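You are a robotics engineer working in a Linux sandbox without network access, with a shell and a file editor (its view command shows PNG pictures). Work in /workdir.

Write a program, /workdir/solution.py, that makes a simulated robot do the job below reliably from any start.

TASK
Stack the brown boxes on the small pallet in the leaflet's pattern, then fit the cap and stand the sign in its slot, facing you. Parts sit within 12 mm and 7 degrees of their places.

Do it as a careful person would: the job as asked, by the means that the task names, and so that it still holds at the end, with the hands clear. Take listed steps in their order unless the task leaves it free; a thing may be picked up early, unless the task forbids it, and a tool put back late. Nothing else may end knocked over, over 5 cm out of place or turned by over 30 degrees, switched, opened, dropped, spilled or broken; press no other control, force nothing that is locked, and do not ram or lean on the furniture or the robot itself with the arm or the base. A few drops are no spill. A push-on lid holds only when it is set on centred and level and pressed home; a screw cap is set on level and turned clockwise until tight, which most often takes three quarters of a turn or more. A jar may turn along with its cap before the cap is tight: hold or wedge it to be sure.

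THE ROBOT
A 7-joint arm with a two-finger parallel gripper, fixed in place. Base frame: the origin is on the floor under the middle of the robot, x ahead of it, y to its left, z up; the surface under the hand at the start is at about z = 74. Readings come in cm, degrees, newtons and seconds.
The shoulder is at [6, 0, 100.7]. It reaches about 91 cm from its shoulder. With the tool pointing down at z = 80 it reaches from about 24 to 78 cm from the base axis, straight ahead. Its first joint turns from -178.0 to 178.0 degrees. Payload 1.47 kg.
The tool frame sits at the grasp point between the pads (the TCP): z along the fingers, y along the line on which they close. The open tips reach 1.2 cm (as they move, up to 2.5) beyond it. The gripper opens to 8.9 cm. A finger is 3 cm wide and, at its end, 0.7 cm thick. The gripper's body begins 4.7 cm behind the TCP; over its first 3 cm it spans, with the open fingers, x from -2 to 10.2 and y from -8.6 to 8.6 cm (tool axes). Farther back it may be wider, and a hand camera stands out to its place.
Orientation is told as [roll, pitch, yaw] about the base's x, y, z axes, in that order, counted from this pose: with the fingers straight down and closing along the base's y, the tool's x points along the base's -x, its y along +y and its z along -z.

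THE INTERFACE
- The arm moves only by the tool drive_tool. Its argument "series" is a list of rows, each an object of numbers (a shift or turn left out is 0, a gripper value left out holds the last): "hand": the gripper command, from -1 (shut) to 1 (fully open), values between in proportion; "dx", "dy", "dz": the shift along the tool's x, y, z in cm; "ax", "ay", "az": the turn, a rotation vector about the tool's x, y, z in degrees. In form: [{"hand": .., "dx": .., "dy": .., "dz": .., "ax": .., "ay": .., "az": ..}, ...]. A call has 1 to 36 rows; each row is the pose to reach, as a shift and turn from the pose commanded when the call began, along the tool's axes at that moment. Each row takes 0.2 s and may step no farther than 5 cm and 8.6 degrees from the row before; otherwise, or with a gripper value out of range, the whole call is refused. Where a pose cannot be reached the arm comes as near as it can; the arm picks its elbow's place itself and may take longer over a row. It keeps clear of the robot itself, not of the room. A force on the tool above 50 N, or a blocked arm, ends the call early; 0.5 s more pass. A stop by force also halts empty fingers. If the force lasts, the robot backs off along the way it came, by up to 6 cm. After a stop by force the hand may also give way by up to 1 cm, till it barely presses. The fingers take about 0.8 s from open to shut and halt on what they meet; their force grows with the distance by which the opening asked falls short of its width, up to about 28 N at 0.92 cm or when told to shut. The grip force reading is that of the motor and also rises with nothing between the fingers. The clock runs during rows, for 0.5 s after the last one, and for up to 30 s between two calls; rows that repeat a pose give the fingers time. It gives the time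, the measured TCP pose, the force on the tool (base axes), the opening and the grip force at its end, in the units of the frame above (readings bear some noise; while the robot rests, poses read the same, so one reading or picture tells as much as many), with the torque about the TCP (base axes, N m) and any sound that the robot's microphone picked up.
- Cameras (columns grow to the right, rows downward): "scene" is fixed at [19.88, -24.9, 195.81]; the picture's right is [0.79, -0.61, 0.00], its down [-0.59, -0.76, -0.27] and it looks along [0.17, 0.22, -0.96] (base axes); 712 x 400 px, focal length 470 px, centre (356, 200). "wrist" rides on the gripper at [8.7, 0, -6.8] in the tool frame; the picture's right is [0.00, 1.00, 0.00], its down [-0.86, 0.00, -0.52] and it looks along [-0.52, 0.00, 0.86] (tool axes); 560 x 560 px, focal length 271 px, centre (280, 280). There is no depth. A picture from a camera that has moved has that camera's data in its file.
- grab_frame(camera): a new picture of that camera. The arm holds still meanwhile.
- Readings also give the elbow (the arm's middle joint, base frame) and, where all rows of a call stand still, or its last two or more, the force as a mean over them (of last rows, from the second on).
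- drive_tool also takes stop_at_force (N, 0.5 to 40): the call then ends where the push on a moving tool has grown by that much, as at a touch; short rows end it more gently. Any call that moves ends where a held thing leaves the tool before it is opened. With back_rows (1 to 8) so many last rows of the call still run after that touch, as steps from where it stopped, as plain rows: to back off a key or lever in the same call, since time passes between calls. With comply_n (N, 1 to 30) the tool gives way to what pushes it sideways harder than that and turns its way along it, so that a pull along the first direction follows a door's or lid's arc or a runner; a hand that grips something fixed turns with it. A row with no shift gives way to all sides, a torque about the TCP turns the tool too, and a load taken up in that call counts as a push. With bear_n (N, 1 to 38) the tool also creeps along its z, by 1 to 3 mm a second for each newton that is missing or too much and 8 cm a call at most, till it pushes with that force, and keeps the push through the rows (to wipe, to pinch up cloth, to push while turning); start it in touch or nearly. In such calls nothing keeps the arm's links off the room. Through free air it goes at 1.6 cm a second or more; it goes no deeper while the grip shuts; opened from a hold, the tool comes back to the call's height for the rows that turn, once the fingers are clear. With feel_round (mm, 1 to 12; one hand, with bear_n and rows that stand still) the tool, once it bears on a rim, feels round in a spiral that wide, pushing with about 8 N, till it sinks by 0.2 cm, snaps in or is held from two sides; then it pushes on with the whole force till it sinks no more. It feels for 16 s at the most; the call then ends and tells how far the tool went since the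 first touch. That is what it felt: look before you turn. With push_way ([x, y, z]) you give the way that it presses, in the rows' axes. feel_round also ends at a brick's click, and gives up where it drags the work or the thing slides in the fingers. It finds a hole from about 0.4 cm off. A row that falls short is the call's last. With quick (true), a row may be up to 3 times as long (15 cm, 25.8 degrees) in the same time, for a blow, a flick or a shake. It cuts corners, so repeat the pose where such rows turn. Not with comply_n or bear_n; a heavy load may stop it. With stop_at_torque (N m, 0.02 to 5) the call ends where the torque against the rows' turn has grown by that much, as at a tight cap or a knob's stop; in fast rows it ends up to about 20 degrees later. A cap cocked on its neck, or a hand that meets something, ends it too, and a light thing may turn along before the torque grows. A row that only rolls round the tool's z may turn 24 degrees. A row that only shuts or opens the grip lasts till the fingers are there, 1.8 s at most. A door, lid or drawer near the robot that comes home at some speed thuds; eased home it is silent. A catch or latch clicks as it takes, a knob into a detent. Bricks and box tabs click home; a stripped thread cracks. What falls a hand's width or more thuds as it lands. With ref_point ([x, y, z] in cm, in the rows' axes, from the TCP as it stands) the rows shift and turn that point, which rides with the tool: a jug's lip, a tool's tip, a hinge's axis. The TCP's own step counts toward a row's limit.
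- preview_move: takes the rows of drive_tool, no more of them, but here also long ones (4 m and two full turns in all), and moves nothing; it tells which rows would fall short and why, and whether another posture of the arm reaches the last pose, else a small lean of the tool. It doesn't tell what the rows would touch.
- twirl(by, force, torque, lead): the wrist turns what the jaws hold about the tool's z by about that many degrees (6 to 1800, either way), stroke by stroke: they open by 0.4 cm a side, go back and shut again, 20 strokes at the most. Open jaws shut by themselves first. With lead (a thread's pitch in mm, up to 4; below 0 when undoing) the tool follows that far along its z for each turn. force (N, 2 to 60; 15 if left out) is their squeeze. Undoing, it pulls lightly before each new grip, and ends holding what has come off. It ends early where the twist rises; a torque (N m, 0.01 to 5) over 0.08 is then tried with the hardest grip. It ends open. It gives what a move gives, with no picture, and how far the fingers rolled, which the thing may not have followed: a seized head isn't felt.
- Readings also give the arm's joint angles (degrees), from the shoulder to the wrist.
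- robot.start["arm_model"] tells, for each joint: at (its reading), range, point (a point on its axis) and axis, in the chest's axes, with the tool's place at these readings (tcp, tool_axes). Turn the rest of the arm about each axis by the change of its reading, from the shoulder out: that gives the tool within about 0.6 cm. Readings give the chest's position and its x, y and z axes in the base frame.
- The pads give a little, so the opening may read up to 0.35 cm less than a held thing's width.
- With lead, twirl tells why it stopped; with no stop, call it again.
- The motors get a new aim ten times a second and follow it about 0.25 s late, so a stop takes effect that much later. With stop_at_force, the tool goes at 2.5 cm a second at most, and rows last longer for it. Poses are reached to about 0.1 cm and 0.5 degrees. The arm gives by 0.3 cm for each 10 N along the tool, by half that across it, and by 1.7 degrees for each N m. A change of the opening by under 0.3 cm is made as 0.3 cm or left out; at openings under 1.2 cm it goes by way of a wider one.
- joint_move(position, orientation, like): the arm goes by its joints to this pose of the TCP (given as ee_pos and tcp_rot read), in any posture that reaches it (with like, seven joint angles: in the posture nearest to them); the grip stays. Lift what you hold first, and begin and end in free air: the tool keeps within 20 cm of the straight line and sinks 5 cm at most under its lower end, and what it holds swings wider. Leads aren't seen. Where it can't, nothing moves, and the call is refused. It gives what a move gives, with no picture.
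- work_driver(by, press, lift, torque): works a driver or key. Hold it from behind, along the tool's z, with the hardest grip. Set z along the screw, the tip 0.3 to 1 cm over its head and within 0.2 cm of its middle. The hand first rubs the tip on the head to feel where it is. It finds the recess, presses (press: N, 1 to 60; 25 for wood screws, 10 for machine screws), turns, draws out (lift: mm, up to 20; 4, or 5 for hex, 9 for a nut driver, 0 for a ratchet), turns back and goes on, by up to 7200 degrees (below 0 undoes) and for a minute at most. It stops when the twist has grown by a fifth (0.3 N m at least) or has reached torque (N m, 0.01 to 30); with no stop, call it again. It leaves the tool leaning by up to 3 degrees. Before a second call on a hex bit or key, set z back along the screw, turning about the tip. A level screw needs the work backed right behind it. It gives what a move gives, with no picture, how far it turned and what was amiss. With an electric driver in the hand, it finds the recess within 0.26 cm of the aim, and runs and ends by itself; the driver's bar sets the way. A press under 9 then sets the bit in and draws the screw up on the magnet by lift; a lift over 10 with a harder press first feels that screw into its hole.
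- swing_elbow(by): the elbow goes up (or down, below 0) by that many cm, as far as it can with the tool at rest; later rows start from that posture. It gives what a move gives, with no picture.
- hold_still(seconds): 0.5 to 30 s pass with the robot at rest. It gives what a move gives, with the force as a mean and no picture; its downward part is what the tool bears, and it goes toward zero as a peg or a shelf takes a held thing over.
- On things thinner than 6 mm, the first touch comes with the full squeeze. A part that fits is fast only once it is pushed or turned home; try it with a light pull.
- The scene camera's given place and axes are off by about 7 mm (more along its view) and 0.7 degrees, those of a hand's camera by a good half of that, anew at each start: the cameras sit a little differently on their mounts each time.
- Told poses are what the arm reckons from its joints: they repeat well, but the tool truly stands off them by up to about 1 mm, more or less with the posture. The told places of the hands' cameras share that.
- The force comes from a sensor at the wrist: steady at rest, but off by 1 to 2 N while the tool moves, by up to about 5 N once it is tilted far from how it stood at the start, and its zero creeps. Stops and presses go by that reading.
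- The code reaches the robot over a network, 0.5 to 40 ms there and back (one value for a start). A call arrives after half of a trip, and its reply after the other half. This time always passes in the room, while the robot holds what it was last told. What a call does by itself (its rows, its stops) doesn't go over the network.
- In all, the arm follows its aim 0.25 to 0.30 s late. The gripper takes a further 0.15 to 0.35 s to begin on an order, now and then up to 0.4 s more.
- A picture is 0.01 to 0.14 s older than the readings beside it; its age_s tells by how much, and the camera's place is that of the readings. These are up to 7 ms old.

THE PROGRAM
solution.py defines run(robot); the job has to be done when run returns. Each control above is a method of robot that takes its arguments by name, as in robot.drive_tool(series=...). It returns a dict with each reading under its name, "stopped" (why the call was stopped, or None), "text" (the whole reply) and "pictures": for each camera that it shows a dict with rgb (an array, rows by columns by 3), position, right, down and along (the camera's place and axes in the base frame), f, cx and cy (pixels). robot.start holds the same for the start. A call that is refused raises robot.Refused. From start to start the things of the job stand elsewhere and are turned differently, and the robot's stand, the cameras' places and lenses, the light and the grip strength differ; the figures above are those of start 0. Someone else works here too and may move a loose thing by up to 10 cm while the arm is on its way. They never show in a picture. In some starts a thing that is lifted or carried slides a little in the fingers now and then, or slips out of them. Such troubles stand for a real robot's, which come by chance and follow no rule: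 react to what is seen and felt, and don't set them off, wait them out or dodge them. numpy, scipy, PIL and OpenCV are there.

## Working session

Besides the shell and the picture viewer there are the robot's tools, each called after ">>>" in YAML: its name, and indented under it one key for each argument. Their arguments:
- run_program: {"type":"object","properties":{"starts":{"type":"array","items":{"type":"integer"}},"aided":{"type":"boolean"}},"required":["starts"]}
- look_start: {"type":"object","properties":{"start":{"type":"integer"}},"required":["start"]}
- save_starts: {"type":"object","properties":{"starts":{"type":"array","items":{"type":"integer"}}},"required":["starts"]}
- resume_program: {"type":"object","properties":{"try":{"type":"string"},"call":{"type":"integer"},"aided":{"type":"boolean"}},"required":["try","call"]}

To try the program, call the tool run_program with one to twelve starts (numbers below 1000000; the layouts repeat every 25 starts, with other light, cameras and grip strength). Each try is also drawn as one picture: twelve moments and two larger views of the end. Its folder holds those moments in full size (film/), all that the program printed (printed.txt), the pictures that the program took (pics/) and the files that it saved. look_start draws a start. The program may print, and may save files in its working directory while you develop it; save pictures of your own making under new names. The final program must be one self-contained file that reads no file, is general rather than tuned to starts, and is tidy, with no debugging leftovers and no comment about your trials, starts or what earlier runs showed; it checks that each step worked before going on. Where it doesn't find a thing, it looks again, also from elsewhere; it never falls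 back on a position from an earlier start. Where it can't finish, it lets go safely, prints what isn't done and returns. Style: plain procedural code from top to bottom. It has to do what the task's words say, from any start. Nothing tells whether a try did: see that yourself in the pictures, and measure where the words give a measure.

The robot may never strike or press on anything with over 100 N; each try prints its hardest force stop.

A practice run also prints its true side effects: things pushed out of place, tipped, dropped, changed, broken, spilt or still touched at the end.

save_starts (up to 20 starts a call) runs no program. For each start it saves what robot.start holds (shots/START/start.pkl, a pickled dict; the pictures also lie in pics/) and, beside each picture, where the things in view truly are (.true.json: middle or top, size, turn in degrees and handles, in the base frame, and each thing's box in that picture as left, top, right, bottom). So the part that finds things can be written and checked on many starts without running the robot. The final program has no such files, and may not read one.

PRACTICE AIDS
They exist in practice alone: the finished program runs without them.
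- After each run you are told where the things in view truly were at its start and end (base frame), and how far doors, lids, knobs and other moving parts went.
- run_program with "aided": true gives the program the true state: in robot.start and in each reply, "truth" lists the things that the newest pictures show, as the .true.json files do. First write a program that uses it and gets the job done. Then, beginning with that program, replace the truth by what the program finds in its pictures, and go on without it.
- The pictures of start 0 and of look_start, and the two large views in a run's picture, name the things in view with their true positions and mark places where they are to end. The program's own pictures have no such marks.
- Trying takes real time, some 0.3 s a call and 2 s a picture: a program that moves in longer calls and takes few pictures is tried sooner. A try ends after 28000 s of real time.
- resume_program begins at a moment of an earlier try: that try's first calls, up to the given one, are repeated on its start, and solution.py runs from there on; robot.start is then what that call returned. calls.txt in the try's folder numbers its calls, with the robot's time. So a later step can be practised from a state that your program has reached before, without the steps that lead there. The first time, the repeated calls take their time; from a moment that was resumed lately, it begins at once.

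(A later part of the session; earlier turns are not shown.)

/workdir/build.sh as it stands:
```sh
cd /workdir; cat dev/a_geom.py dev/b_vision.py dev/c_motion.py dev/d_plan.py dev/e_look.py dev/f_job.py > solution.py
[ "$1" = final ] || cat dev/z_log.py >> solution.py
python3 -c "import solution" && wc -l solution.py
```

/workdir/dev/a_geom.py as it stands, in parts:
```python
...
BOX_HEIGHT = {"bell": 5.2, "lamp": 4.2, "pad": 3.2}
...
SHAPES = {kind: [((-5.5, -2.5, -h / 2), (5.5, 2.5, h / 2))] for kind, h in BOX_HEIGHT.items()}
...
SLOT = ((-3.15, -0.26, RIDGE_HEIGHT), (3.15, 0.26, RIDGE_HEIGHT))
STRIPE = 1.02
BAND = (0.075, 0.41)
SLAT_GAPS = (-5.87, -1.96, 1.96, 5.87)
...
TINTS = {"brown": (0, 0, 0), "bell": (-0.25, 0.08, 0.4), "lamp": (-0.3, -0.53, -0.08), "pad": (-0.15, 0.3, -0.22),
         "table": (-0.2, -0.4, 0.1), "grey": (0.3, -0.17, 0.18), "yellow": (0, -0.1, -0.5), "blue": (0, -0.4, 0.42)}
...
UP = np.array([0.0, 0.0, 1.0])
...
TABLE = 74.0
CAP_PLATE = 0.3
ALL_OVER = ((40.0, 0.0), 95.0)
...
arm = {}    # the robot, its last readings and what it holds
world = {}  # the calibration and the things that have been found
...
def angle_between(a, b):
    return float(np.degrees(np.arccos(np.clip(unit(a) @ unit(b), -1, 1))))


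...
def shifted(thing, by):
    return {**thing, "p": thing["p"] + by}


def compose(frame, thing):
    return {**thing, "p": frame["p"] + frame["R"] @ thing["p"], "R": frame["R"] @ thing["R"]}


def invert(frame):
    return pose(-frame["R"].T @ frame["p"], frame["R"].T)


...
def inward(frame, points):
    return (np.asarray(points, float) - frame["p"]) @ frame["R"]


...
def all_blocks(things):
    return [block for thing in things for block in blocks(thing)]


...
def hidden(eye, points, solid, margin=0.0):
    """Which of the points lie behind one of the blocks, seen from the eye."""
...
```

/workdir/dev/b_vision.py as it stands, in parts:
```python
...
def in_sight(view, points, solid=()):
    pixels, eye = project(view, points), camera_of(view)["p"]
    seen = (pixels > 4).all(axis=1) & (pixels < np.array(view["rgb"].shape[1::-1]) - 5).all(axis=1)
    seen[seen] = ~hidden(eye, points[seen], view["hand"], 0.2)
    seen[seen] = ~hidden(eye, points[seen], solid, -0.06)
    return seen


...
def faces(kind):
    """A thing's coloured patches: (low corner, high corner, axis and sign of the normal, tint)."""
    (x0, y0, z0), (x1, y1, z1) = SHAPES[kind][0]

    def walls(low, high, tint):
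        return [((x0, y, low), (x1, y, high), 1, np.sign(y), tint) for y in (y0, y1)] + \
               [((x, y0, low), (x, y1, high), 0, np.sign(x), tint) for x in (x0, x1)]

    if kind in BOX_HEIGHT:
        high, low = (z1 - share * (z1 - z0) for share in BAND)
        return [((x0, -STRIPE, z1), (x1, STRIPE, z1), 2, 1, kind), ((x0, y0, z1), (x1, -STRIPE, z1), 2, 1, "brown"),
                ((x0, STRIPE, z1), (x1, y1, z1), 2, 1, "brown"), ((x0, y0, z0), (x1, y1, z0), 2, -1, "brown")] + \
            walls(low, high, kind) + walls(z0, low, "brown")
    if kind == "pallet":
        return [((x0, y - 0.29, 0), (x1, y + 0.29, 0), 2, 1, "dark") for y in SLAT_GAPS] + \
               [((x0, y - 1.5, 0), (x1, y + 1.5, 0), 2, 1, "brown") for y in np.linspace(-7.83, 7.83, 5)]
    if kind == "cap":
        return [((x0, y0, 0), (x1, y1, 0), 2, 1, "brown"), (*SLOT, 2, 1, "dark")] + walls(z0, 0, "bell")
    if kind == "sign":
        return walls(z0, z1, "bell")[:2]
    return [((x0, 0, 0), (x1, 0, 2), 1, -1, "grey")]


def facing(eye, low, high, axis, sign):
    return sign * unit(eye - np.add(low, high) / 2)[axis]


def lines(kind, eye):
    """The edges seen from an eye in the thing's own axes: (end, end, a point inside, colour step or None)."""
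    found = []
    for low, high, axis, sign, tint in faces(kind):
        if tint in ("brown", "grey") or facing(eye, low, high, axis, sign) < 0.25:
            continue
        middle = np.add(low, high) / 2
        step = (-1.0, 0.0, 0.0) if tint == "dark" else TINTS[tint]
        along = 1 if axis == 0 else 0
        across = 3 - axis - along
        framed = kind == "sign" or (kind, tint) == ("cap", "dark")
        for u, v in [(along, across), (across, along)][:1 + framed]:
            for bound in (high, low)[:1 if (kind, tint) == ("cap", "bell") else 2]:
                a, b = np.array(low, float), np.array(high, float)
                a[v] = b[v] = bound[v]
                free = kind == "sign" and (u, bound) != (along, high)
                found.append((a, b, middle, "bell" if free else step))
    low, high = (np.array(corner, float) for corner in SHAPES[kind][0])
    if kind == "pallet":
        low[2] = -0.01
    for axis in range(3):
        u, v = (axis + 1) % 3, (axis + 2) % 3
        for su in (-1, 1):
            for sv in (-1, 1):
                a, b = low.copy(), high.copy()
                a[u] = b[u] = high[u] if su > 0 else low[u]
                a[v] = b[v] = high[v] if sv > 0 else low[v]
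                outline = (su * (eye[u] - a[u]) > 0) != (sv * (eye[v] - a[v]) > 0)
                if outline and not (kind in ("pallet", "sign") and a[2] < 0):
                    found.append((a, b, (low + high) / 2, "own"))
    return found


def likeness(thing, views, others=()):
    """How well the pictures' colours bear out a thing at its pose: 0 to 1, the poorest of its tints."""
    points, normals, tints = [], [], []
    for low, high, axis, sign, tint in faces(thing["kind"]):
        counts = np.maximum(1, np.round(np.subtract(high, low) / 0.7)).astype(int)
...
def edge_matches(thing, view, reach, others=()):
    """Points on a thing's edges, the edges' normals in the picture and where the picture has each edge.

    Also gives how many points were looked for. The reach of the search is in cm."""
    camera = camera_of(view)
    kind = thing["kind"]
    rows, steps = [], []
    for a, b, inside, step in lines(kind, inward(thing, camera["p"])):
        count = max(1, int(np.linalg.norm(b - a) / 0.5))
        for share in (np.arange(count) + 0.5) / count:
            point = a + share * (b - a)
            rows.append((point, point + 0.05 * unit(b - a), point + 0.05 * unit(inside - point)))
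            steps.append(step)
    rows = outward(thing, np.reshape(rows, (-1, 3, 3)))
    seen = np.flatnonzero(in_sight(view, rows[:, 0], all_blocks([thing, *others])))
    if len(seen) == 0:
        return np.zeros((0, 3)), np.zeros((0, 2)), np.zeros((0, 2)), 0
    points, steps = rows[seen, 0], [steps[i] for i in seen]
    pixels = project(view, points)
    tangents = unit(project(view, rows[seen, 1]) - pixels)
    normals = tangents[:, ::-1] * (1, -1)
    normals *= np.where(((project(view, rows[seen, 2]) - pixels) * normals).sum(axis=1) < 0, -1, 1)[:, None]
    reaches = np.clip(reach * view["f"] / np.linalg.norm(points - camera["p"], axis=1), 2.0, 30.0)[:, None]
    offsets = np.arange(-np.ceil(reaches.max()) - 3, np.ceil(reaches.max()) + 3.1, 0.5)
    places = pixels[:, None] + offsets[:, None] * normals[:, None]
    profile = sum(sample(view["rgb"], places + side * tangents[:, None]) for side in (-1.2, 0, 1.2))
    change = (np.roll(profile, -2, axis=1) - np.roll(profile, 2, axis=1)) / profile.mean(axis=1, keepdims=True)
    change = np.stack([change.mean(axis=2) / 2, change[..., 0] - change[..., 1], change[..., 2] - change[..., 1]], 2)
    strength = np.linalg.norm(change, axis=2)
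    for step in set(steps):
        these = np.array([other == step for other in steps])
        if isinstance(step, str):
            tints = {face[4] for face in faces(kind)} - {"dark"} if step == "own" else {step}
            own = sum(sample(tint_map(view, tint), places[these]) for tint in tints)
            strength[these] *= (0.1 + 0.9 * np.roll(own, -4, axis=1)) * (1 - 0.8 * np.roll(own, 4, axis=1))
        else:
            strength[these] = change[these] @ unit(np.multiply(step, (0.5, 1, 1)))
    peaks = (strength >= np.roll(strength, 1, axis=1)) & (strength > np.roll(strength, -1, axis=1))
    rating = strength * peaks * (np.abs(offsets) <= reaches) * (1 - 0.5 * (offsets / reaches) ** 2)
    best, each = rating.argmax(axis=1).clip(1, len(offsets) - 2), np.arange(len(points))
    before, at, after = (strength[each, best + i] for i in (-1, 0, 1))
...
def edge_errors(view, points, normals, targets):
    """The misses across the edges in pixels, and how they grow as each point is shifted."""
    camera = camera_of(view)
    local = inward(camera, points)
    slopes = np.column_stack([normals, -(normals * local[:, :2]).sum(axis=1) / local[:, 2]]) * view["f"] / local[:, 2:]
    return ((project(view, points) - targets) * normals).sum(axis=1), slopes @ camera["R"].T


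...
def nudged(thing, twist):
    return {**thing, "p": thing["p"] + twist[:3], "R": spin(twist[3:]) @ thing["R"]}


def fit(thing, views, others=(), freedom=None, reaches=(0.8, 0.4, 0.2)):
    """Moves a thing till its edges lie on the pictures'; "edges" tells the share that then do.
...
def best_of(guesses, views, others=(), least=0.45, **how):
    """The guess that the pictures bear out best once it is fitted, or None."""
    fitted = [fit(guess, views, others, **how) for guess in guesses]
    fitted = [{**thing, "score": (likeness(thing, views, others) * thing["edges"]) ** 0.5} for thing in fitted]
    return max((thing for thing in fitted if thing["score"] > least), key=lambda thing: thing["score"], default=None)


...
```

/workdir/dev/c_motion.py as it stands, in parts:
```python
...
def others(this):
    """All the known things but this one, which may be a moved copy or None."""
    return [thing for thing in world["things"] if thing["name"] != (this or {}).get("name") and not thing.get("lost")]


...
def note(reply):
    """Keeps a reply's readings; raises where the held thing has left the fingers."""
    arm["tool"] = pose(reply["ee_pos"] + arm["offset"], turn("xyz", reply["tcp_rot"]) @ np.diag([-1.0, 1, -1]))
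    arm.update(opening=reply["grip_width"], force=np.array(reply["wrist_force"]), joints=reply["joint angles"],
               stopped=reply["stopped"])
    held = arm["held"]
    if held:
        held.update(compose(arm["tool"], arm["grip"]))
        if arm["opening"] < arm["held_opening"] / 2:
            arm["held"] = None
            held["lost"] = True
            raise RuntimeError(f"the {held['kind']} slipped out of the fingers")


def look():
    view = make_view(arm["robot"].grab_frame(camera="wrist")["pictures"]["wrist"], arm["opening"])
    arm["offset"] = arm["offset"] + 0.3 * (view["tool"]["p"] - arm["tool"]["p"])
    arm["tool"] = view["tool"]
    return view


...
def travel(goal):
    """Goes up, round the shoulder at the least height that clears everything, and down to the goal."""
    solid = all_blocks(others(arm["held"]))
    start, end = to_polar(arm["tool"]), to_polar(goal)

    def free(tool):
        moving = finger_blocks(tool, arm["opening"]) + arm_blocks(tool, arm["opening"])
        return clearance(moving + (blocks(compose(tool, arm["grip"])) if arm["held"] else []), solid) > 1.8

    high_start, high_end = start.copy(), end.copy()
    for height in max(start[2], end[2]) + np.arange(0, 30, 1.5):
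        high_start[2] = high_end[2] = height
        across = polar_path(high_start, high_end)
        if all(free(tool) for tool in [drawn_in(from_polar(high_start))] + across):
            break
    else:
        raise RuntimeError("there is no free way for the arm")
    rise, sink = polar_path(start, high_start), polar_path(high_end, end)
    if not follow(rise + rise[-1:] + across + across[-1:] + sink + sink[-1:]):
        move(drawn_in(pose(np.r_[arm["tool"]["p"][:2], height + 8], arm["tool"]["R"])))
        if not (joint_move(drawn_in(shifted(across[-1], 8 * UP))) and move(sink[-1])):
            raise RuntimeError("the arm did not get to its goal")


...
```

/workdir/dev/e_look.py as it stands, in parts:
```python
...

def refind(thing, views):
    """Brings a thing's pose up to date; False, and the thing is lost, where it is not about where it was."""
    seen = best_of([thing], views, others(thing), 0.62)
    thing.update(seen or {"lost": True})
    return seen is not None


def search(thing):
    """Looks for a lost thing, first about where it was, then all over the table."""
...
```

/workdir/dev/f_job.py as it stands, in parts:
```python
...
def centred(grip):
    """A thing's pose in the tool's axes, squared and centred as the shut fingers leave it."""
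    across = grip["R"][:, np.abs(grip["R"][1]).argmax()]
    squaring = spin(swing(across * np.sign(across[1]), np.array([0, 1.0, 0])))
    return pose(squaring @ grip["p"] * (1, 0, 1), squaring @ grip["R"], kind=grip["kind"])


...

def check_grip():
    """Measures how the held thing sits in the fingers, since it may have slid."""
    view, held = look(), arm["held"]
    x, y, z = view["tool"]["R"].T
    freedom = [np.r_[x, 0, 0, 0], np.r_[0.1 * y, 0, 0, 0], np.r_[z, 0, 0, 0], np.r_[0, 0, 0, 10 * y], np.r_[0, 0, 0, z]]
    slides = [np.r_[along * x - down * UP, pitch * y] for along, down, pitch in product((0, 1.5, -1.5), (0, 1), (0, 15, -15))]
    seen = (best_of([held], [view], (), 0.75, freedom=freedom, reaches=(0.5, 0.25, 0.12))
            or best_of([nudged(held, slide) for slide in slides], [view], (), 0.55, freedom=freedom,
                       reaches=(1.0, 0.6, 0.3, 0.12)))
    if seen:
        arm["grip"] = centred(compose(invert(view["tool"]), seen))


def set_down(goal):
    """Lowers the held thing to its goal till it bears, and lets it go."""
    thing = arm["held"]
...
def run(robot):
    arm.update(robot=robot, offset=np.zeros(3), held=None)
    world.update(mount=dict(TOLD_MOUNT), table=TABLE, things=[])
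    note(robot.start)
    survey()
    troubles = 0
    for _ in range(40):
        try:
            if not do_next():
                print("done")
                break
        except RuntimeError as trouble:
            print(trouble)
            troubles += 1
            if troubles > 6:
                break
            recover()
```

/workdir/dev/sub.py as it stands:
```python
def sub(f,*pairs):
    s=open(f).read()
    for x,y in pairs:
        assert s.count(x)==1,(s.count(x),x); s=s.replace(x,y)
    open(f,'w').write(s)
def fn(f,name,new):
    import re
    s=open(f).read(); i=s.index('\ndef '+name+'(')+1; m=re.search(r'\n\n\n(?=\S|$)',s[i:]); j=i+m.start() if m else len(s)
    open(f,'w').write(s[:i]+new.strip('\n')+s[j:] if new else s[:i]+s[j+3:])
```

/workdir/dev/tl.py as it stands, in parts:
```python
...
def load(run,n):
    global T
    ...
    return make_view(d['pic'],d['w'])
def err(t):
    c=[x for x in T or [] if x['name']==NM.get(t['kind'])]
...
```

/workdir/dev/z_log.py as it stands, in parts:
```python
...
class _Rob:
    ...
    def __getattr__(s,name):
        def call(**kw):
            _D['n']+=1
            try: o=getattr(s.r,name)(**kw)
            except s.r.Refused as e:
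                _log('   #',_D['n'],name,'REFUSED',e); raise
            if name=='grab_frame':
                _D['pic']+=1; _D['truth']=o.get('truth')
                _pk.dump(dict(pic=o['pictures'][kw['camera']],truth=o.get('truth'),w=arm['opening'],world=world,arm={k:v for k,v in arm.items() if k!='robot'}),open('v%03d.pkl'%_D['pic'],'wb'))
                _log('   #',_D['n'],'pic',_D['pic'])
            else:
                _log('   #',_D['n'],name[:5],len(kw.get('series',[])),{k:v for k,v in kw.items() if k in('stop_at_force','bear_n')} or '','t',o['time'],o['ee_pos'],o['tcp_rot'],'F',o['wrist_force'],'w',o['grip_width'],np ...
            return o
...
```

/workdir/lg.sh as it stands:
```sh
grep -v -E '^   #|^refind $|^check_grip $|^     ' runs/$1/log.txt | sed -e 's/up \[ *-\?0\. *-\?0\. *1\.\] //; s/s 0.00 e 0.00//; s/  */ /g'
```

View /workdir/pics/m.png

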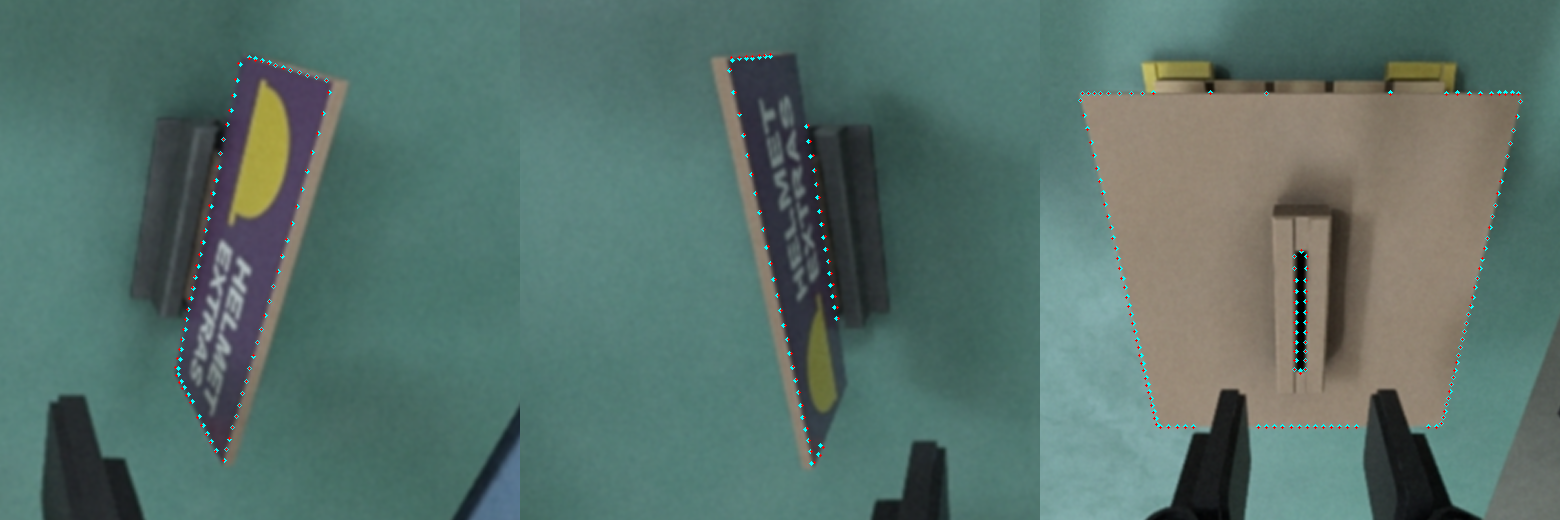

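```bash
cd /workdir && python3 - <<'EOF'
import sys; sys.path.insert(0,'dev')
from sub import *
fn('dev/b_vision.py','lines','''
def lines(kind, eye):
    """The edges seen from an eye in the thing's own axes: (end, end, a point inside, what marks the edge).

    The mark is a known step in colour, or the name of the tint that ends there, or "outline"."""
    found = []
    for low, high, axis, sign, tint in faces(kind):
        if tint in ("brown", "grey") or facing(eye, low, high, axis, sign) < 0.25:
            continue
        step = (-1.0, 0.0, 0.0) if tint == "dark" else TINTS[tint]
        along = 1 if axis == 0 else 0
        across = 3 - axis - along
        borders = [(across, high, step), (across, low, step)]
        if kind == "sign":
            borders[1:] = [(across, low, tint), (along, low, tint), (along, high, tint)]
        elif kind != "pallet" and axis == 2:
            borders += [(along, bound, step if kind == "cap" else tint) for bound in (low, high)]
        elif kind == "cap":
            borders.pop()
        for fixed, bound, mark in borders:
            a, b = np.array(low, float), np.array(high, float)
            a[fixed] = b[fixed] = bound[fixed]
            found.append((a, b, np.add(low, high) / 2, mark))
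    rounding = BOX_ROUNDING if kind in BOX_HEIGHT else 0.0
    low, high = np.array(SHAPES[kind][0], float) + [[rounding], [-rounding]]
    if kind == "pallet":
        low[2] = -0.01
    for axis, su, sv in product(range(3), (-1, 1), (-1, 1)):
        u, v = (axis + 1) % 3, (axis + 2) % 3
        a, b = low.copy(), high.copy()
        a[u] = b[u] = high[u] if su > 0 else low[u]
        a[v] = b[v] = high[v] if sv > 0 else low[v]
        outline = (su * (eye[u] - a[u]) > 0) != (sv * (eye[v] - a[v]) > 0)
        if outline and not (kind in ("pallet", "sign") and a[2] < 0):
            found.append((a, b, (low + high) / 2, "outline"))
    return found
''')
sub('dev/a_geom.py',("STRIPE = 1.02\n","BOX_ROUNDING = 0.03\nSTRIPE = (5.42, 1.02)\n"))
sub('dev/b_vision.py',('''        return [((x0, -STRIPE, z1), (x1, STRIPE, z1), 2, 1, kind), ((x0, y0, z1), (x1, -STRIPE, z1), 2, 1, "brown"),
                ((x0, STRIPE, z1), (x1, y1, z1), 2, 1, "brown"),''','''        x, y = STRIPE
        return [((-x, -y, z1), (x, y, z1), 2, 1, kind), ((x0, y0, z1), (x1, -y, z1), 2, 1, "brown"),
                ((x0, y, z1), (x1, y1, z1), 2, 1, "brown"),'''),
('''{face[4] for face in faces(kind)} - {"dark"} if step == "own" else {step}''','''{"brown", *(face[4] for face in faces(kind))} - {"dark"} if step == "outline" else {step}'''),
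('''    seen = np.flatnonzero(in_sight(view, rows[:, 0], all_blocks([thing, *others])))
''','''    # An outline can't be made out in front of more cardboard.
    blurred = hidden(camera["p"], 3 * rows[:, 0] - 2 * camera["p"], all_blocks(others), 0.2)
    blurred &= np.array([step == "outline" for step in steps], bool)
    seen = np.flatnonzero(in_sight(view, rows[:, 0], all_blocks([thing, *others])) & ~blurred)
'''),
("        count = max(1, int(np.linalg.norm(b - a) / 0.5))","        count = int(np.sqrt(40 * np.linalg.norm(b - a)))"))
EOF
cat > dev/bench.py <<'EOF'
exec(open('dev/tl.py').read())
import re
def events(run):
    pic=None; cur=None; kind=None
    for l in open(f'runs/{run}/log.txt'):
        m=re.match(r'   # \d+ pic (\d+)',l)
        if m: pic=int(m[1])
        m=re.match(r'pick_up [a-z]+(\d+)',l)
        if m: cur=int(m[1]); kind='hover'
        if l.startswith('check_grip ->'): kind='verify'; yield 'grip',pic,cur
        m=re.match(r'refind -> \w+ (bell|lamp|pad)(\d+)',l)
        if m: yield kind,pic,int(m[2])
def bench(runs,off=0.):
    R={}; rng=np.random.default_rng(0)
    for run in runs:
        for k,pic,i in events(run):
            v=load(run,pic); t=world['things'][i]
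            if t['kind']=='cap': continue
            t=nudged(t,rng.uniform(-1,1,6)*off*np.array([1,1,0,0,0,4]))
            if k=='grip':
                x,y,z=v['tool']['R'].T
                f=fit(t,[v],others(t),[np.r_[x, 0, 0, 0], np.r_[0.1 * y, 0, 0, 0], np.r_[z, 0, 0, 0], np.r_[0, 0, 0, 10 * y], np.r_[0, 0, 0, z]],(.5,.25,.12))
            else: f=fit(t,[v],others(t))
            e=err(f); e[:3]=e[:3]@v['tool']['R']; R.setdefault(k,[]).append(np.r_[e,f['R'][:,2]@v['tool']['R'][:,0]*57.3-t['R'][:,2]@v['tool']['R'][:,0]*57.3,f['edges'],likeness(f,[v],others(t))])
    for k,E in R.items(): E=np.array(E); print(k,len(E),'mean',np.nanmean(E,0),'max',np.nanmax(abs(E[:,:5]),0),'min',E[:,5:].min(0))
if __name__=='__main__': bench(sys.argv[1:]); bench(sys.argv[1:],.5)
EOF
python3 dev/bench.py 009_start0
cat > t.py <<'EOF'
__name__='x'; exec(open('dev/bench.py').read())
R={}
for k,pic,i in events('009_start0'):
    v=load('009_start0',pic); t=world['things'][i]
    if k!='hover' or t['p'][2]>78 or t['kind']=='cap': continue
    f=fit(t,[v],others(t)); P,N,Tg,n=edge_matches(f,v,.25,others(t)); e,s=edge_errors(v,P,N,Tg); L=inward(f,P); d=-e/np.linalg.norm(s,axis=1)
    sx=np.sign(f['R'][:,0]@v['tool']['R'][:,0])
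    for l,x in zip(L,d):
        key=('x%.2f'%(sx*l[0]) if abs(l[0])>5.35 else 'y%.2f'%abs(l[1]), 'z%.1f'%(.5-l[2]/BOX_HEIGHT[t['kind']]))
        R.setdefault(key,[]).append(x)
for k in sorted(R):
    if len(R[k])>20: print(k,len(R[k]),'inward %.3f sd %.3f'%(np.median(R[k]),np.std(R[k])))
EOF
python3 t.py
```

```text
hover 15 mean [-0.02  0.02  0.    0.06 -0.    0.96  0.97] max [0.07 0.12 0.01 0.53 0.  ] min [0.93 0.96]
grip 14 mean [-0.04 -0.    0.12  0.04  0.7   0.9   0.91] max [0.22 0.09 0.43 0.46 1.6 ] min [0.74 0.75]
verify 14 mean [ 0.04  0.    0.    0.05 -0.    0.93  0.96] max [0.17 0.08 0.   0.4  0.  ] min [0.78 0.95]
hover 15 mean [-0.02  0.02  0.    0.06 -0.    0.96  0.97] max [0.07 0.12 0.01 0.52 0.  ] min [0.93 0.96]
grip 14 mean [-0.11 -0.    0.12  0.05  0.55  0.88  0.89] max [0.7  0.09 0.29 0.41 2.51] min [0.55 0.59]
verify 14 mean [ 0.11  0.    0.    0.05 -0.    0.9   0.96] max [0.44 0.08 0.01 0.4  0.  ] min [0.83 0.92]
('x-5.42', 'z0.0') 117 inward -0.022 sd 0.021
('x-5.47', 'z0.0') 172 inward -0.004 sd 0.017
('x5.42', 'z0.0') 72 inward -0.019 sd 0.065
('x5.47', 'z0.1') 36 inward 0.012 sd 0.032
('x5.47', 'z0.2') 26 inward 0.005 sd 0.060
('x5.47', 'z0.3') 34 inward -0.001 sd 0.025
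('x5.47', 'z0.4') 26 inward 0.005 sd 0.027
('x5.47', 'z0.5') 42 inward 0.021 sd 0.053
('x5.47', 'z0.6') 26 inward -0.003 sd 0.044
('x5.47', 'z0.7') 34 inward 0.005 sd 0.043
('x5.47', 'z0.8') 26 inward 0.004 sd 0.039
('x5.47', 'z0.9') 36 inward 0.014 sd 0.017
('x5.47', 'z1.0') 198 inward -0.009 sd 0.027
('y1.02', 'z0.0') 520 inward 0.010 sd 0.013
('y2.47', 'z0.0') 516 inward -0.024 sd 0.021
```

```bash
cd /workdir && python3 - <<'EOF'
import sys; sys.path.insert(0,'dev')
from sub import *
sub('dev/a_geom.py',("BOX_ROUNDING = 0.03\nSTRIPE = (5.42, 1.02)\n","STRIPE = (5.45, 1.0)\n"))
sub('dev/b_vision.py',('''    rounding = BOX_ROUNDING if kind in BOX_HEIGHT else 0.0
    low, high = np.array(SHAPES[kind][0], float) + [[rounding], [-rounding]]
''','''    low, high = np.array(SHAPES[kind][0], float)
'''))
EOF
python3 dev/bench.py 009_start0 | head -3; sed 's/10 \* y/0 * y/' dev/bench.py > t.py; python3 t.py 009_start0 | grep grip
cat > t.py <<'EOF'
__name__='x'; exec(open('dev/bench.py').read())
R={}
for k,pic,i in events('009_start0'):
    v=load('009_start0',pic); t=world['things'][i]
    if k!='grip' or t['kind']=='cap': continue
    x,y,z=v['tool']['R'].T
    f=fit(t,[v],others(t),[np.r_[x, 0, 0, 0], np.r_[0.1 * y, 0, 0, 0], np.r_[z, 0, 0, 0], np.r_[0, 0, 0, z]],(.8,.5,.25,.12)); P,N,Tg,n=edge_matches(f,v,.15,others(t)); e,s=edge_errors(v,P,N,Tg); L=inward(f,P)
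    sx=np.sign(f['R'][:,0]@v['tool']['R'][:,0]); print(t['kind'],(f['p']-t['p'])@v['tool']['R'],round(f['edges'],2),end=';')
    for l,x in zip(L,-e):
        key=(t['kind'],'x%.2f'%(sx*l[0]) if abs(l[0])>5.35 else 'y%.2f'%abs(l[1]), 'z%.2f'%abs(.5-l[2]/BOX_HEIGHT[t['kind']]))
        R.setdefault(key,[]).append(x)
print()
for k in sorted(R):
    if len(R[k])>14: print(k,len(R[k]),'inward px %.2f sd %.2f'%(np.median(R[k]),np.std(R[k])))
EOF
python3 t.py
```

```text
hover 15 mean [-0.04  0.02  0.    0.05 -0.    0.96  0.97] max [0.1  0.13 0.02 0.47 0.  ] min [0.89 0.96]
grip 14 mean [-0.06 -0.    0.13  0.02  0.77  0.91  0.91] max [0.26 0.09 0.31 0.48 2.31] min [0.82 0.75]
verify 14 mean [ 0.05  0.    0.    0.04 -0.    0.93  0.96] max [0.29 0.09 0.01 0.47 0.  ] min [0.82 0.95]
grip 14 mean [-0.03 -0.    0.1   0.03 -0.    0.84  0.91] max [0.21 0.09 0.5  0.36 0.  ] min [0.71 0.75]
grip 14 mean [-0.09 -0.    0.08  0.01 -0.    0.81  0.89] max [0.79 0.09 0.21 0.59 0.  ] min [0.51 0.57]
bell [ 0.02 -0.03  0.1 ] 0.9;bell [ 0.48 -0.03  0.03] 0.93;bell [ 0.02 -0.01  0.12] 0.76;bell [-0.   -0.02  0.08] 0.89;bell [ 0.01 -0.    0.01] 0.71;lamp [-0.09  0.02  0.08] 0.89;lamp [-0.11  0.    0.05] 0.95;lamp [-0.01  0.04  0.17] 0.88;lamp [ 0.08 -0.03  0.03] 0.81;lamp [-0.11  0.    0.13] 0.99;pad [-0.05  0.06  0.07] 0.83;pad [ 0.01 -0.01  0.51] 0.63;pad [ 0.   -0.01  0.07] 0.74;pad [-0.02  0.04  0.05] 0.76;
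('bell', 'x-5.45', 'z0.00') 40 inward px -0.56 sd 0.59
('bell', 'x-5.50', 'z0.00') 54 inward px -0.05 sd 0.67
('bell', 'x5.45', 'z0.00') 40 inward px -1.75 sd 0.24
('bell', 'x5.50', 'z0.08') 53 inward px 0.13 sd 0.17
('bell', 'x5.50', 'z0.41') 56 inward px 0.17 sd 0.18
('bell', 'y1.00', 'z0.00') 200 inward px -0.26 sd 0.40
('bell', 'y2.50', 'z0.00') 62 inward px 0.91 sd 0.40
('lamp', 'x-5.45', 'z0.00') 19 inward px -0.47 sd 0.35
('lamp', 'x-5.50', 'z0.00') 35 inward px -0.11 sd 0.43
('lamp', 'x5.45', 'z0.00') 40 inward px -0.91 sd 0.34
('lamp', 'x5.50', 'z0.07') 20 inward px 0.26 sd 0.17
('lamp', 'x5.50', 'z0.08') 36 inward px 0.15 sd 0.23
('lamp', 'x5.50', 'z0.41') 56 inward px 0.31 sd 0.16
('lamp', 'y1.00', 'z0.00') 200 inward px -0.27 sd 0.30
('lamp', 'y2.50', 'z0.00') 87 inward px 0.41 sd 0.77
('pad', 'x-5.45', 'z0.00') 32 inward px -0.32 sd 0.37
('pad', 'x-5.50', 'z0.00') 55 inward px -0.05 sd 0.39
('pad', 'x5.45', 'z0.00') 21 inward px -1.52 sd 1.24
('pad', 'x5.50', 'z0.08') 21 inward px 0.19 sd 0.76
('pad', 'x5.50', 'z0.41') 31 inward px 0.21 sd 0.62
('pad', 'y1.00', 'z0.00') 160 inward px 0.04 sd 0.69
('pad', 'y2.50', 'z0.00') 49 inward px 2.50 sd 0.67
```

```bash
cd /workdir && python3 - <<'EOF'
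import sys; sys.path.insert(0,'dev')
from sub import *
sub('dev/a_geom.py',("STRIPE = (5.45, 1.0)\n","STRIPE = (5.47, 1.0)\n"),("CAP_PLATE = 0.3","CAP_PLATE = 0.2"))
sub('dev/c_motion.py',('''if arm["opening"] < arm["held_opening"] / 2:''','''if arm["opening"] < arm["held_opening"] / 2 or "left the tool" in (arm["stopped"] or ""):'''),
('''    solid = all_blocks(others(arm["held"]))
''','''    if abs(arm["joints"][4]) > 35:
        note(arm["robot"].swing_elbow(by=15))
    solid = all_blocks(others(arm["held"]))
'''))
fn('dev/e_look.py','refind','''
def refind(thing, views):
    """Brings a thing's pose up to date; False, and the thing is lost, where it is not about where it was."""
    guesses = [shifted(thing, along * thing["R"][:, 0] * (1, 1, 0)) for along in (0, 0.6, -0.6)]
    seen = best_of(guesses, views, others(thing), 0.5 if thing["kind"] == "sign" else 0.7)
    thing.update(seen or {"lost": True})
    return seen is not None
''')
fn('dev/f_job.py','check_grip','''
def check_grip():
    """Measures how the held thing sits in the fingers, since it may have slid."""
    view, held = look(), arm["held"]
    x, y, z = view["tool"]["R"].T
    freedom = [np.r_[x, 0, 0, 0], np.r_[0.1 * y, 0, 0, 0], np.r_[z, 0, 0, 0], np.r_[0, 0, 0, z], np.r_[0, 0, 0, 10 * y]]
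    guesses = [nudged(held, np.r_[along * x - down * UP, pitch * y])
               for pitch, along, down in product((0, 15, -15), (0, 0.8, -0.8, 1.8, -1.8), (0, 0.8))]
    seen = (best_of(guesses[:6], [view], others(held), 0.8, freedom=freedom, reaches=(0.5, 0.25, 0.12))
            or best_of(guesses, [view], others(held), 0.55, freedom=freedom, reaches=(0.9, 0.5, 0.25, 0.12)))
    if seen:
        if angle_between(seen["R"][:, 0], held["R"][:, 0]) < 3:
            seen = fit({**seen, "R": held["R"]}, [view], others(held), freedom[:-1], (0.25, 0.12))
        arm["grip"] = centred(compose(invert(view["tool"]), seen))
''')
s=open('dev/f_job.py').read().replace("(-9, 9)","(-12, 12)"); open('dev/f_job.py','w').write(s)
sub('dev/z_log.py',("np.round(o['joint angles']).astype(int),","np.round(o['joint angles']).astype(int),'el',round(o['elbow'][2]),"),("o.get('sound') or '')","' '.join(l for l in o['text'].split('\\n') if 'sound' in l or 'heard' in l or 'thud' in l))"))
sub('dev/f_job.py',("troubles > 6","troubles > 5 or 'not found' in str(trouble)"))
EOF
sh build.sh
```

```text
1281 solution.py
```

>>> run_program:
  starts: [1,4,16]
  aided: true

```text
start 1: the program ran to its end; ended at 478 s after 256 calls; force stops 0; side effects: none; picture: runs/010_start1/film.png
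truly, at the start (base frame, cm): bell box middle [39.9, 19.1, 76.6], turned 154.0 degrees; bell box middle [32.7, 63.6, 76.6], turned 82.0 degrees; bell box middle [62.1, 0.4, 76.6], turned -135.0 degrees; bell box middle [2.0, 61.1, 76.6], turned 23.0 degrees; lamp box middle [26.9, 31.3, 76.1], turned -27.0 degrees; lamp box middle [13.7, 53.8, 76.1], turned -16.0 degrees; lamp box middle [51.4, 10.6, 76.1], turned 49.0 degrees; lamp box middle [73.9, -15.0, 76.1], turned 51.0 degrees; pad box middle [34.8, 42.4, 75.6], turned 28.0 degrees; pad box middle [59.7, 57.4, 75.6], turned 169.0 degrees; pad box middle [19.3, 68.2, 75.6], turned -166.0 degrees; pad box middle [92.8, 7.5, 75.6], turned 101.0 degrees; pallet cap middle [72.1, 21.6, 76.3], turned -138.0 degrees; header sign middle [81.0, 9.6, 78.5], turned 45.0 degrees
truly, at the end (base frame, cm): bell box middle [47.4, 29.5, 79.6], turned 135.0 degrees; bell box middle [43.8, 37.5, 79.6], turned -135.0 degrees; bell box middle [51.7, 41.1, 79.6], turned -45.0 degrees; lamp box middle [43.8, 33.2, 84.3], turned -45.0 degrees; lamp box middle [55.3, 37.5, 84.3], turned 135.0 degrees; lamp box middle [51.7, 29.6, 84.3], turned 45.0 degrees; lamp box middle [47.5, 41.2, 84.3], turned 45.0 degrees; pad box middle [43.8, 37.5, 88.0], turned 45.0 degrees; pad box middle [55.3, 33.3, 88.0], turned -135.0 degrees; pad box middle [51.7, 41.2, 88.0], turned 135.0 degrees; pad box middle [86.5, 1.4, 75.6], turned 99.0 degrees; pallet cap middle [72.1, 21.6, 76.3], turned -138.0 degrees; header sign middle [81.0, 9.6, 78.5], turned 45.0 degrees; leaflet middle [89.4, 37.7, 87.3], turned -46.0 degrees; buckle packet middle [114.6, -26.8, 74.8], turned 48.0 degrees; pad packet middle [106.8, -34.6, 74.8], turned 43.0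 degrees
the pad is not where it was
the pad is not where it was
the pad is not where it was
the pad is not where it was
the pad is not where it was
the pad is not where it was
calls 256 pics 59 cpu 32

start 4: the program ran to its end; ended at 312 s after 165 calls; force stops 0; side effects: none; picture: runs/010_start4/film.png
truly, at the start (base frame, cm): bell box middle [30.7, -13.5, 76.6], turned -5.0 degrees; bell box middle [40.2, 6.4, 76.6], turned 16.0 degrees; bell box middle [33.3, -38.0, 76.6], turned 2.0 degrees; bell box middle [39.9, 34.3, 76.6], turned 146.0 degrees; lamp box middle [69.1, 32.2, 76.1], turned 116.0 degrees; lamp box middle [46.7, 23.9, 76.1], turned -179.0 degrees; lamp box middle [35.2, -27.5, 76.1], turned 20.0 degrees; lamp box middle [61.9, -57.8, 76.1], turned -130.0 degrees; pad box middle [40.5, 15.0, 75.6], turned 0.0 degrees; pad box middle [32.3, -5.2, 75.6], turned 167.0 degrees; pad box middle [58.4, 31.3, 75.6], turned 109.0 degrees; pad box middle [38.1, -50.7, 75.6], turned 155.0 degrees; pallet cap middle [52.1, -35.7, 76.3], turned -90.0 degrees; header sign middle [54.0, -50.5, 78.5], turned 0.0 degrees; small pallet middle [50.0, -10.0, 75.5], turned -90.0 degrees
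truly, at the end (base frame, cm): bell box middle [44.4, -12.7, 79.6], turned -90.0 degrees; bell box middle [47.4, -4.5, 79.6], turned 0.0 degrees; bell box middle [55.6, -7.5, 79.6], turned -90.0 degrees; bell box middle [52.6, -15.6, 79.6], turned -180.0 degrees; lamp box middle [52.7, -4.4, 84.3], turned -180.0 degrees; lamp box middle [55.6, -12.7, 84.3], turned 90.0 degrees; lamp box middle [47.5, -15.7, 84.3], turned 0.0 degrees; lamp box middle [61.9, -57.8, 76.1], turned -130.0 degrees; pad box middle [40.5, 15.0, 75.6], turned 0.0 degrees; pad box middle [56.5, 12.8, 75.6], turned 149.0 degrees; pad box middle [58.4, 31.3, 75.6], turned 109.0 degrees; pad box middle [38.1, -50.7, 75.6], turned 155.0 degrees; pallet cap middle [52.1, -35.7, 76.3], turned -90.0 degrees; header sign middle [54.0, -50.5, 78.5], turned 0.0 degrees; small pallet middle [50.0, -10.0, 75.5], turned -90.0 degrees
the fingers did not get hold of the lamp
there is no way to get at the lamp
there is no way to get at the lamp
there is no way to get at the lamp
there is no way to get at the lamp
there is no way to get at the lamp
calls 165 pics 35 cpu 32

start 16: the program ran to its end; ended at 479 s after 259 calls; force stops 0; side effects: none; picture: runs/010_start16/film.png
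truly, at the start (base frame, cm): bell box middle [33.7, 33.3, 76.6], turned -6.0 degrees; bell box middle [49.5, 75.2, 76.6], turned -147.0 degrees; bell box middle [61.7, 11.1, 76.6], turned 31.0 degrees; bell box middle [18.6, 53.8, 76.6], turned 20.0 degrees; lamp box middle [52.7, 61.4, 76.1], turned 37.0 degrees; lamp box middle [28.5, 76.1, 76.1], turned -136.0 degrees; lamp box middle [49.4, 17.9, 76.1], turned -164.0 degrees; lamp box middle [77.4, -0.9, 76.1], turned -50.0 degrees; pad box middle [24.1, 44.6, 75.6], turned 64.0 degrees; pad box middle [39.3, 61.6, 75.6], turned -114.0 degrees; pad box middle [12.0, 67.5, 75.6], turned 11.0 degrees; pad box middle [69.2, 5.1, 75.6], turned 43.0 degrees; pallet cap middle [70.2, 26.5, 76.3], turned 49.0 degrees; header sign middle [84.5, 13.1, 78.5], turned 45.0 degrees
truly, at the end (base frame, cm): bell box middle [50.9, 33.1, 79.6], turned -45.0 degrees; bell box middle [58.8, 36.8, 79.6], turned -135.0 degrees; bell box middle [47.3, 41.0, 79.6], turned 45.0 degrees; lamp box middle [58.9, 41.0, 84.3], turned -45.0 degrees; lamp box middle [47.3, 36.7, 84.3], turned 135.0 degrees; lamp box middle [55.2, 33.1, 84.3], turned 45.0 degrees; pallet cap middle [53.3, 38.9, 89.7], turned -45.0 degrees; header sign middle [53.3, 38.9, 94.0], turned -45.0 degrees; small pallet middle [53.0, 38.9, 75.5], turned -45.0 degrees
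done
calls 259 pics 53 cpu 35
```

```bash
cd /workdir; grep -A32 -m1 '^drag' runs/010_start1/log.txt | grep -v '^refind $' | cut -c1-200 | sed 's/  */ /g'; echo; grep -B10 -A3 -m1 'TROUBLE' runs/010_start4/log.txt | cut -c1-200| sed 's/  */ /g'; sh lg.sh 010_start4 | grep -E 'search|drag' | head -3; grep -E '^     (sign|leaf)' runs/010_start4/log.txt; echo; grep -A40 'pick_up sign' runs/010_start16/log.txt | grep -v '^refind $'| cut -c1-170| sed 's/  */ /g'
```

```text
drag pad13 [92.84 7.38 75.6 ] 100.7 up [0. 0. 1.] s 0.88 e 0.91
 # 198 drive 1 t 368.4 [41.38, 35.14, 98.34] [0.1, 0.1, -135.0] F [-0.1, 0.1, -0.3] w 2.97 [ -2 7 49 108 -6 67 4] el 129 
 # 199 drive 25 t 373.9 [92.06, 5.46, 88.61] [-0.4, 51.7, -155.6] F [0.1, -0.7, -0.6] w 2.97 [-15 72 37 49 -12 19 -32] el 106 
 # 200 pic 42
refind -> True pad13 [92.69 7.4 75.6 ] 100.6 up [0. 0. 1.] s 0.97 e 1.00 moved [-0.14 0.02 0. ] miss 0.15 ERR [-0.11 -0.1 0. ] -0 tilt 0
 # 201 drive 7 t 376.0 [92.03, 5.71, 84.23] [-0.1, 52.2, -155.3] F [0.6, -0.6, -0.3] w 2.97 [-14 77 38 48 -12 15 -34] el 103 
 # 202 drive 1 t 377.3 [92.02, 5.59, 84.21] [0.3, 52.0, -155.0] F [0.5, -0.6, -0.1] w 0.0 [-14 77 37 48 -12 15 -34] el 103 
 # 203 drive 3 t 378.4 [92.01, 5.66, 80.9] [0.3, 52.0, -155.0] F [0.2, -0.7, 0.0] w 0.0 [-13 81 38 44 -12 14 -36] el 101 
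 # 204 drive 15 {'stop_at_force': 3} t 381.1 [92.05, 5.65, 79.83] [0.3, 52.0, -155.0] F [-0.5, -1.1, 0.7] w 0.0 [-13 83 38 43 -12 14 -37] el 100 stopped in row 11: the force on the tool changed 
 # 205 drive 25 {'bear_n': 4} t 386.7 [85.73, -0.62, 79.81] [0.2, 52.5, -155.2] F [2.2, 0.1, 3.6] w 0.0 [-32 70 43 77 -14 1 -40] el 107 
 # 206 drive 4 t 388.0 [85.67, -0.75, 88.42] [0.0, 52.0, -155.3] F [0.7, -0.8, -0.7] w 0.0 [-34 60 44 80 -12 7 -36] el 112 
 # 207 drive 1 t 389.8 [85.67, -0.7, 88.44] [0.0, 52.0, -155.4] F [0.1, -1.2, -0.7] w 8.88 [-33 60 44 80 -12 7 -36] el 112 
 # 208 pic 43
refind -> True pad13 [86.49 1.27 75.6 ] 99.1 up [0. 0. 1.] s 0.98 e 1.00 moved [0.12 0.14 0. ] miss 0.35 ERR [-0.01 -0.13 0. ] 0 tilt 0
drag pad13 [86.49 1.27 75.6 ] 99.1 up [0. 0. 1.] s 0.98 e 1.00
 # 209 drive 1 t 391.7 [85.67, -0.7, 88.44] [0.0, 52.0, -155.4] F [0.4, -1.0, -0.5] w 2.97 [-33 60 44 80 -12 7 -36] el 112 
 # 210 drive 13 t 394.8 [86.45, 1.37, 88.95] [-0.1, 30.0, -178.9] F [0.6, -0.6, -0.6] w 2.97 [ -5 56 10 58 -12 37 5] el 113 
 # 211 pic 44
refind -> False pad13 [86.49 1.27 75.6 ] 99.1 up [0. 0. 1.] s 0.98 e 1.00 moved [0. 0. 0.] miss 0.00 ERR [-0.01 -0.13 0. ] 0 tilt 0
TROUBLE the pad is not where it was
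 # 212 drive 3 t 396.1 [86.45, 1.34, 93.92] [-0.1, 30.0, -178.9] F [0.6, -1.1, -0.5] w 2.97 [ -4 53 10 54 -11 43 4] el 114 
search pad13 [86.49 1.27 75.6 ] 99.1 up [0. 0. 1.] s 0.98 e 1.00
 # 213 drive 1 t 397.6 [86.45, 1.34, 93.96] [-0.1, 30.0, -178.9] F [0.4, -0.7, -0.2] w 8.88 [ -4 53 10 54 -11 43 4] el 114 
 # 214 drive 14 t 401.0 [78.25, 6.95, 100.9] [-0.3, 25.1, 145.6] F [0.7, -0.9, -0.5] w 8.88 [ 12 39 -3 62 -17 61 50] el 120 
 # 215 pic 45
 # 216 drive 20 t 405.5 [78.38, -4.57, 100.86] [-0.2, 24.7, -144.1] F [-0.2, -0.2, -0.2] w 8.88 [-21 41 22 62 3 61 -43] el 120 
 # 217 pic 46
search -> pad13 [86.54 1.3 75.6 ] 99.0 up [0. 0. 1.] s 0.97 e 1.00 ERR [ 0.04 -0.1 0. ] 0 tilt 0
drag pad13 [86.54 1.3 75.6 ] 99.0 up [0. 0. 1.] s 0.97 e 1.00
 # 218 drive 1 t 407.7 [78.38, -4.56, 100.87] [-0.2, 24.7, -144.1] F [-0.6, -0.6, -0.2] w 2.99 [-21 41 22 62 3 61 -43] el 120 

pick_up lamp9 [ 35.09 -27.47 76.1 ] 19.9 up [0. 0. 1.] s 0.84 e 0.85 grip [0. 0. 1.86] [63.25 0. -0. 0. ] open 7.0
 # 133 drive 1 t 252.6 [55.48, -12.74, 95.18] [0.0, 0.0, 90.0] F [-0.5, 0.3, 0.3] w 7.05 [-21 9 7 109 -1 62 76] el 129 
 # 134 drive 22 t 257.6 [35.17, -27.51, 86.9] [0.0, 0.4, -160.1] F [-0.5, 0.1, 0.3] w 7.05 [-33 -5 -11 140 -1 45 -63] el 130 
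 # 135 pic 30
refind 
refind -> True lamp9 [ 35.06 -27.45 76.1 ] 20.0 up [0. 0. 1.] s 0.95 e 0.95 moved [-0.02 0.02 0. ] miss 0.04 ERR [-0.14 0.05 0. ] 0 tilt 0
 # 136 drive 7 t 259.6 [35.07, -27.52, 82.46] [-0.2, -0.3, -160.0] F [-0.8, 0.0, 0.5] w 6.99 [-32 1 -11 142 0 37 -63] el 130 
 # 137 drive 10 {'stop_at_force': 4.0} t 262.2 [35.16, -27.52, 78.0] [0.2, -0.1, -160.1] F [-0.5, 0.1, 0.4] w 7.05 [-32 8 -10 143 3 28 -65] el 129 
 # 138 drive 1 t 263.9 [35.17, -27.52, 78.0] [0.2, -0.1, -160.1] F [-0.6, 0.0, 0.2] w 0.0 [-32 8 -10 144 3 28 -65] el 129 
 # 139 drive 1 t 265.4 [35.17, -27.52, 78.0] [0.2, -0.1, -160.1] F [-0.7, 0.2, 0.3] w 6.97 [-32 8 -10 144 3 28 -65] el 129 
TROUBLE the fingers did not get hold of the lamp
 # 140 drive 3 t 266.6 [35.1, -27.53, 82.97] [0.2, 0.0, -160.0] F [-0.7, -0.1, 0.1] w 6.97 [-32 0 -11 142 0 38 -63] el 130 
search lamp9 [ 35.06 -27.45 76.1 ] 20.0 up [0. 0. 1.] s 0.95 e 0.95
 # 141 drive 1 t 267.7 [35.1, -27.54, 82.97] [0.2, 0.0, -160.0] F [-0.6, 0.0, 0.2] w 8.89 [-32 0 -11 142 0 38 -63] el 130 
search lamp9 [ 35.06 -27.45 76.1 ] 20.0 s 0.95 e 0.95
search -> lamp9 [ 36.29 -35.73 76.1 ] 23.0 s 0.94 e 0.99 ERR [-0.11 0.07 0. ] 0 tilt 0
drag lamp7 [ 61.8 -57.81 76.1 ] 50.2 s 0.94 e 0.94
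     sign14 [ 53.88 -50.53  82.6 ] -0.0 up [0. 0. 1.] s 0.98 e 1.00
     leaflet16 [ 71.68 -37.34  74.  ] -95.2 up [ 0.   -0.47  0.88] s 0.84 e 0.78

pick_up sign14 [84.71 13.07 82.6 ] 44.7 up [0. 0. 1.] s 0.96 e 0.98 grip [-0.72 0. -0.17] [ 35.58 20.36 -28.47 0. ] open 2.4
 # 236 drive 1 t 435.8 [53.27, 38.82, 101.83] [0.0, -0.2, 135.0] F [0.0, -0.1, -0.5] w 2.39 [29 29 15 70 -7 82 88] el 124 
 # 237 drive 26 t 441.6 [75.62, 21.09, 91.37] [0.0, 34.7, -135.4] F [0.1, -0.6, -0.4] w 2.39 [-10 40 31 89 0 26 -36] el 120 
 # 238 pic 48
 # 239 drive 12 t 444.5 [86.5, 3.63, 91.42] [-0.2, 35.4, -135.5] F [0.1, -0.7, -0.6] w 2.39 [-14 66 30 40 0 54 -51] el 109 
 # 240 pic 49
refind -> True sign14 [84.59 13.13 82.6 ] 45.0 up [0. 0. 1.] s 0.73 e 0.80 moved [-0.13 0.06 0. ] miss 0.17 ERR [0.09 0.03 0. ] 0 tilt 0
 # 241 drive 9 t 447.1 [83.95, 12.58, 86.92] [0.0, 34.7, -134.9] F [0.1, -0.5, -0.6] w 2.39 [-11 59 29 61 0 38 -46] el 112 
 # 242 drive 10 {'stop_at_force': 4.0} t 449.6 [83.92, 12.6, 82.39] [0.3, 35.1, -134.7] F [0.0, -0.6, -0.6] w 2.39 [-11 62 29 63 0 33 -48] el 110 
 # 243 drive 1 t 450.8 [83.92, 12.6, 82.39] [0.3, 35.1, -134.7] F [0.1, -0.6, -0.7] w 0.39 [-11 62 29 63 0 33 -48] el 110 
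 # 244 drive 5 t 452.3 [83.97, 12.52, 85.37] [0.3, 35.1, -134.7] F [0.0, -0.7, -0.8] w 0.39 [-11 60 29 62 0 35 -47] el 111 
 # 245 drive 32 t 459.3 [54.58, 41.24, 102.79] [0.1, 35.0, 135.0] F [-0.1, -0.4, -0.5] w 0.39 [ 54 36 -3 62 -33 87 101] el 121 
 # 246 pic 50
 # 247 drive 7 t 461.2 [51.01, 37.61, 102.55] [0.2, 35.0, 135.1] F [-0.1, -0.3, -0.4] w 0.39 [ 55 24 -2 82 -34 82 105] el 125 
 # 248 pic 51
refind -> True cap1 [53.41 38.87 89.8 ] -45.1 up [0. 0. 1.] s 0.95 e 0.99 moved [ 0.01 -0.02 0. ] miss 0.02 ERR [ 0.11 -0.03 0.02] -0 tilt 0
 # 249 drive 2 t 462.4 [52.82, 39.43, 101.99] [0.2, 35.2, 134.9] F [0.0, -0.1, -0.7] w 0.39 [ 55 30 -2 74 -34 84 104] el 124 
 # 250 drive 2 {'stop_at_force': 6} t 463.7 [52.72, 39.42, 100.55] [0.1, 35.2, 134.9] F [0.0, -0.4, -0.2] w 0.39 [ 54 30 -2 76 -34 82 105] el 124 
 # 251 drive 2 {'stop_at_force': 6} t 464.6 [52.74, 39.34, 100.56] [-0.2, 34.7, 134.7] F [-0.1, -0.2, -0.2] w 0.39 [ 54 29 -2 76 -34 81 105] el 124 
 # 252 drive 2 {'stop_at_force': 6} t 465.6 [52.81, 39.46, 100.45] [0.1, 35.2, 134.9] F [0.0, -0.4, -0.4] w 0.39 [ 54 30 -2 76 -34 82 105] el 124 
 # 253 drive 27 {'stop_at_force': 3} t 471.1 [52.76, 39.38, 97.88] [0.1, 35.2, 134.9] F [-0.2, -0.4, 0.5] w 0.39 [ 54 30 -2 79 -34 78 107] el 123 stopped in row 25:
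 # 254 drive 1 t 472.3 [52.75, 39.38, 97.87] [-0.4, 35.4, 134.6] F [-0.1, -0.3, -0.2] w 1.61 [ 54 30 -2 80 -35 78 107] el 123 
 # 255 drive 4 t 473.6 [52.78, 39.37, 106.86] [-0.3, 35.1, 134.8] F [-0.1, -0.4, -0.4] w 1.61 [ 55 30 -3 66 -34 89 100] el 124 
 # 256 drive 9 t 476.0 [55.5, 42.87, 106.83] [-0.2, 35.1, 134.8] F [0.0, -0.2, -0.2] w 1.61 [ 55 46 -4 40 -32 98 94] el 117 
 # 257 pic 52
 # 258 drive 10 t 478.6 [44.24, 30.92, 106.92] [0.3, 35.2, 135.1] F [0.0, -0.1, -0.2] w 1.61 [ 56 4 -1 101 -35 84 106] el 130 
 # 259 pic 53
refind -> True sign14 [53.49 38.87 98.05] -45.3 up [0. 0. 1.] s 0.98 e 1.00 moved [ 0.08 -0. 0. ] miss 0.10 ERR [ 0.19 -0.03 -0.05] -0 tilt 0
```

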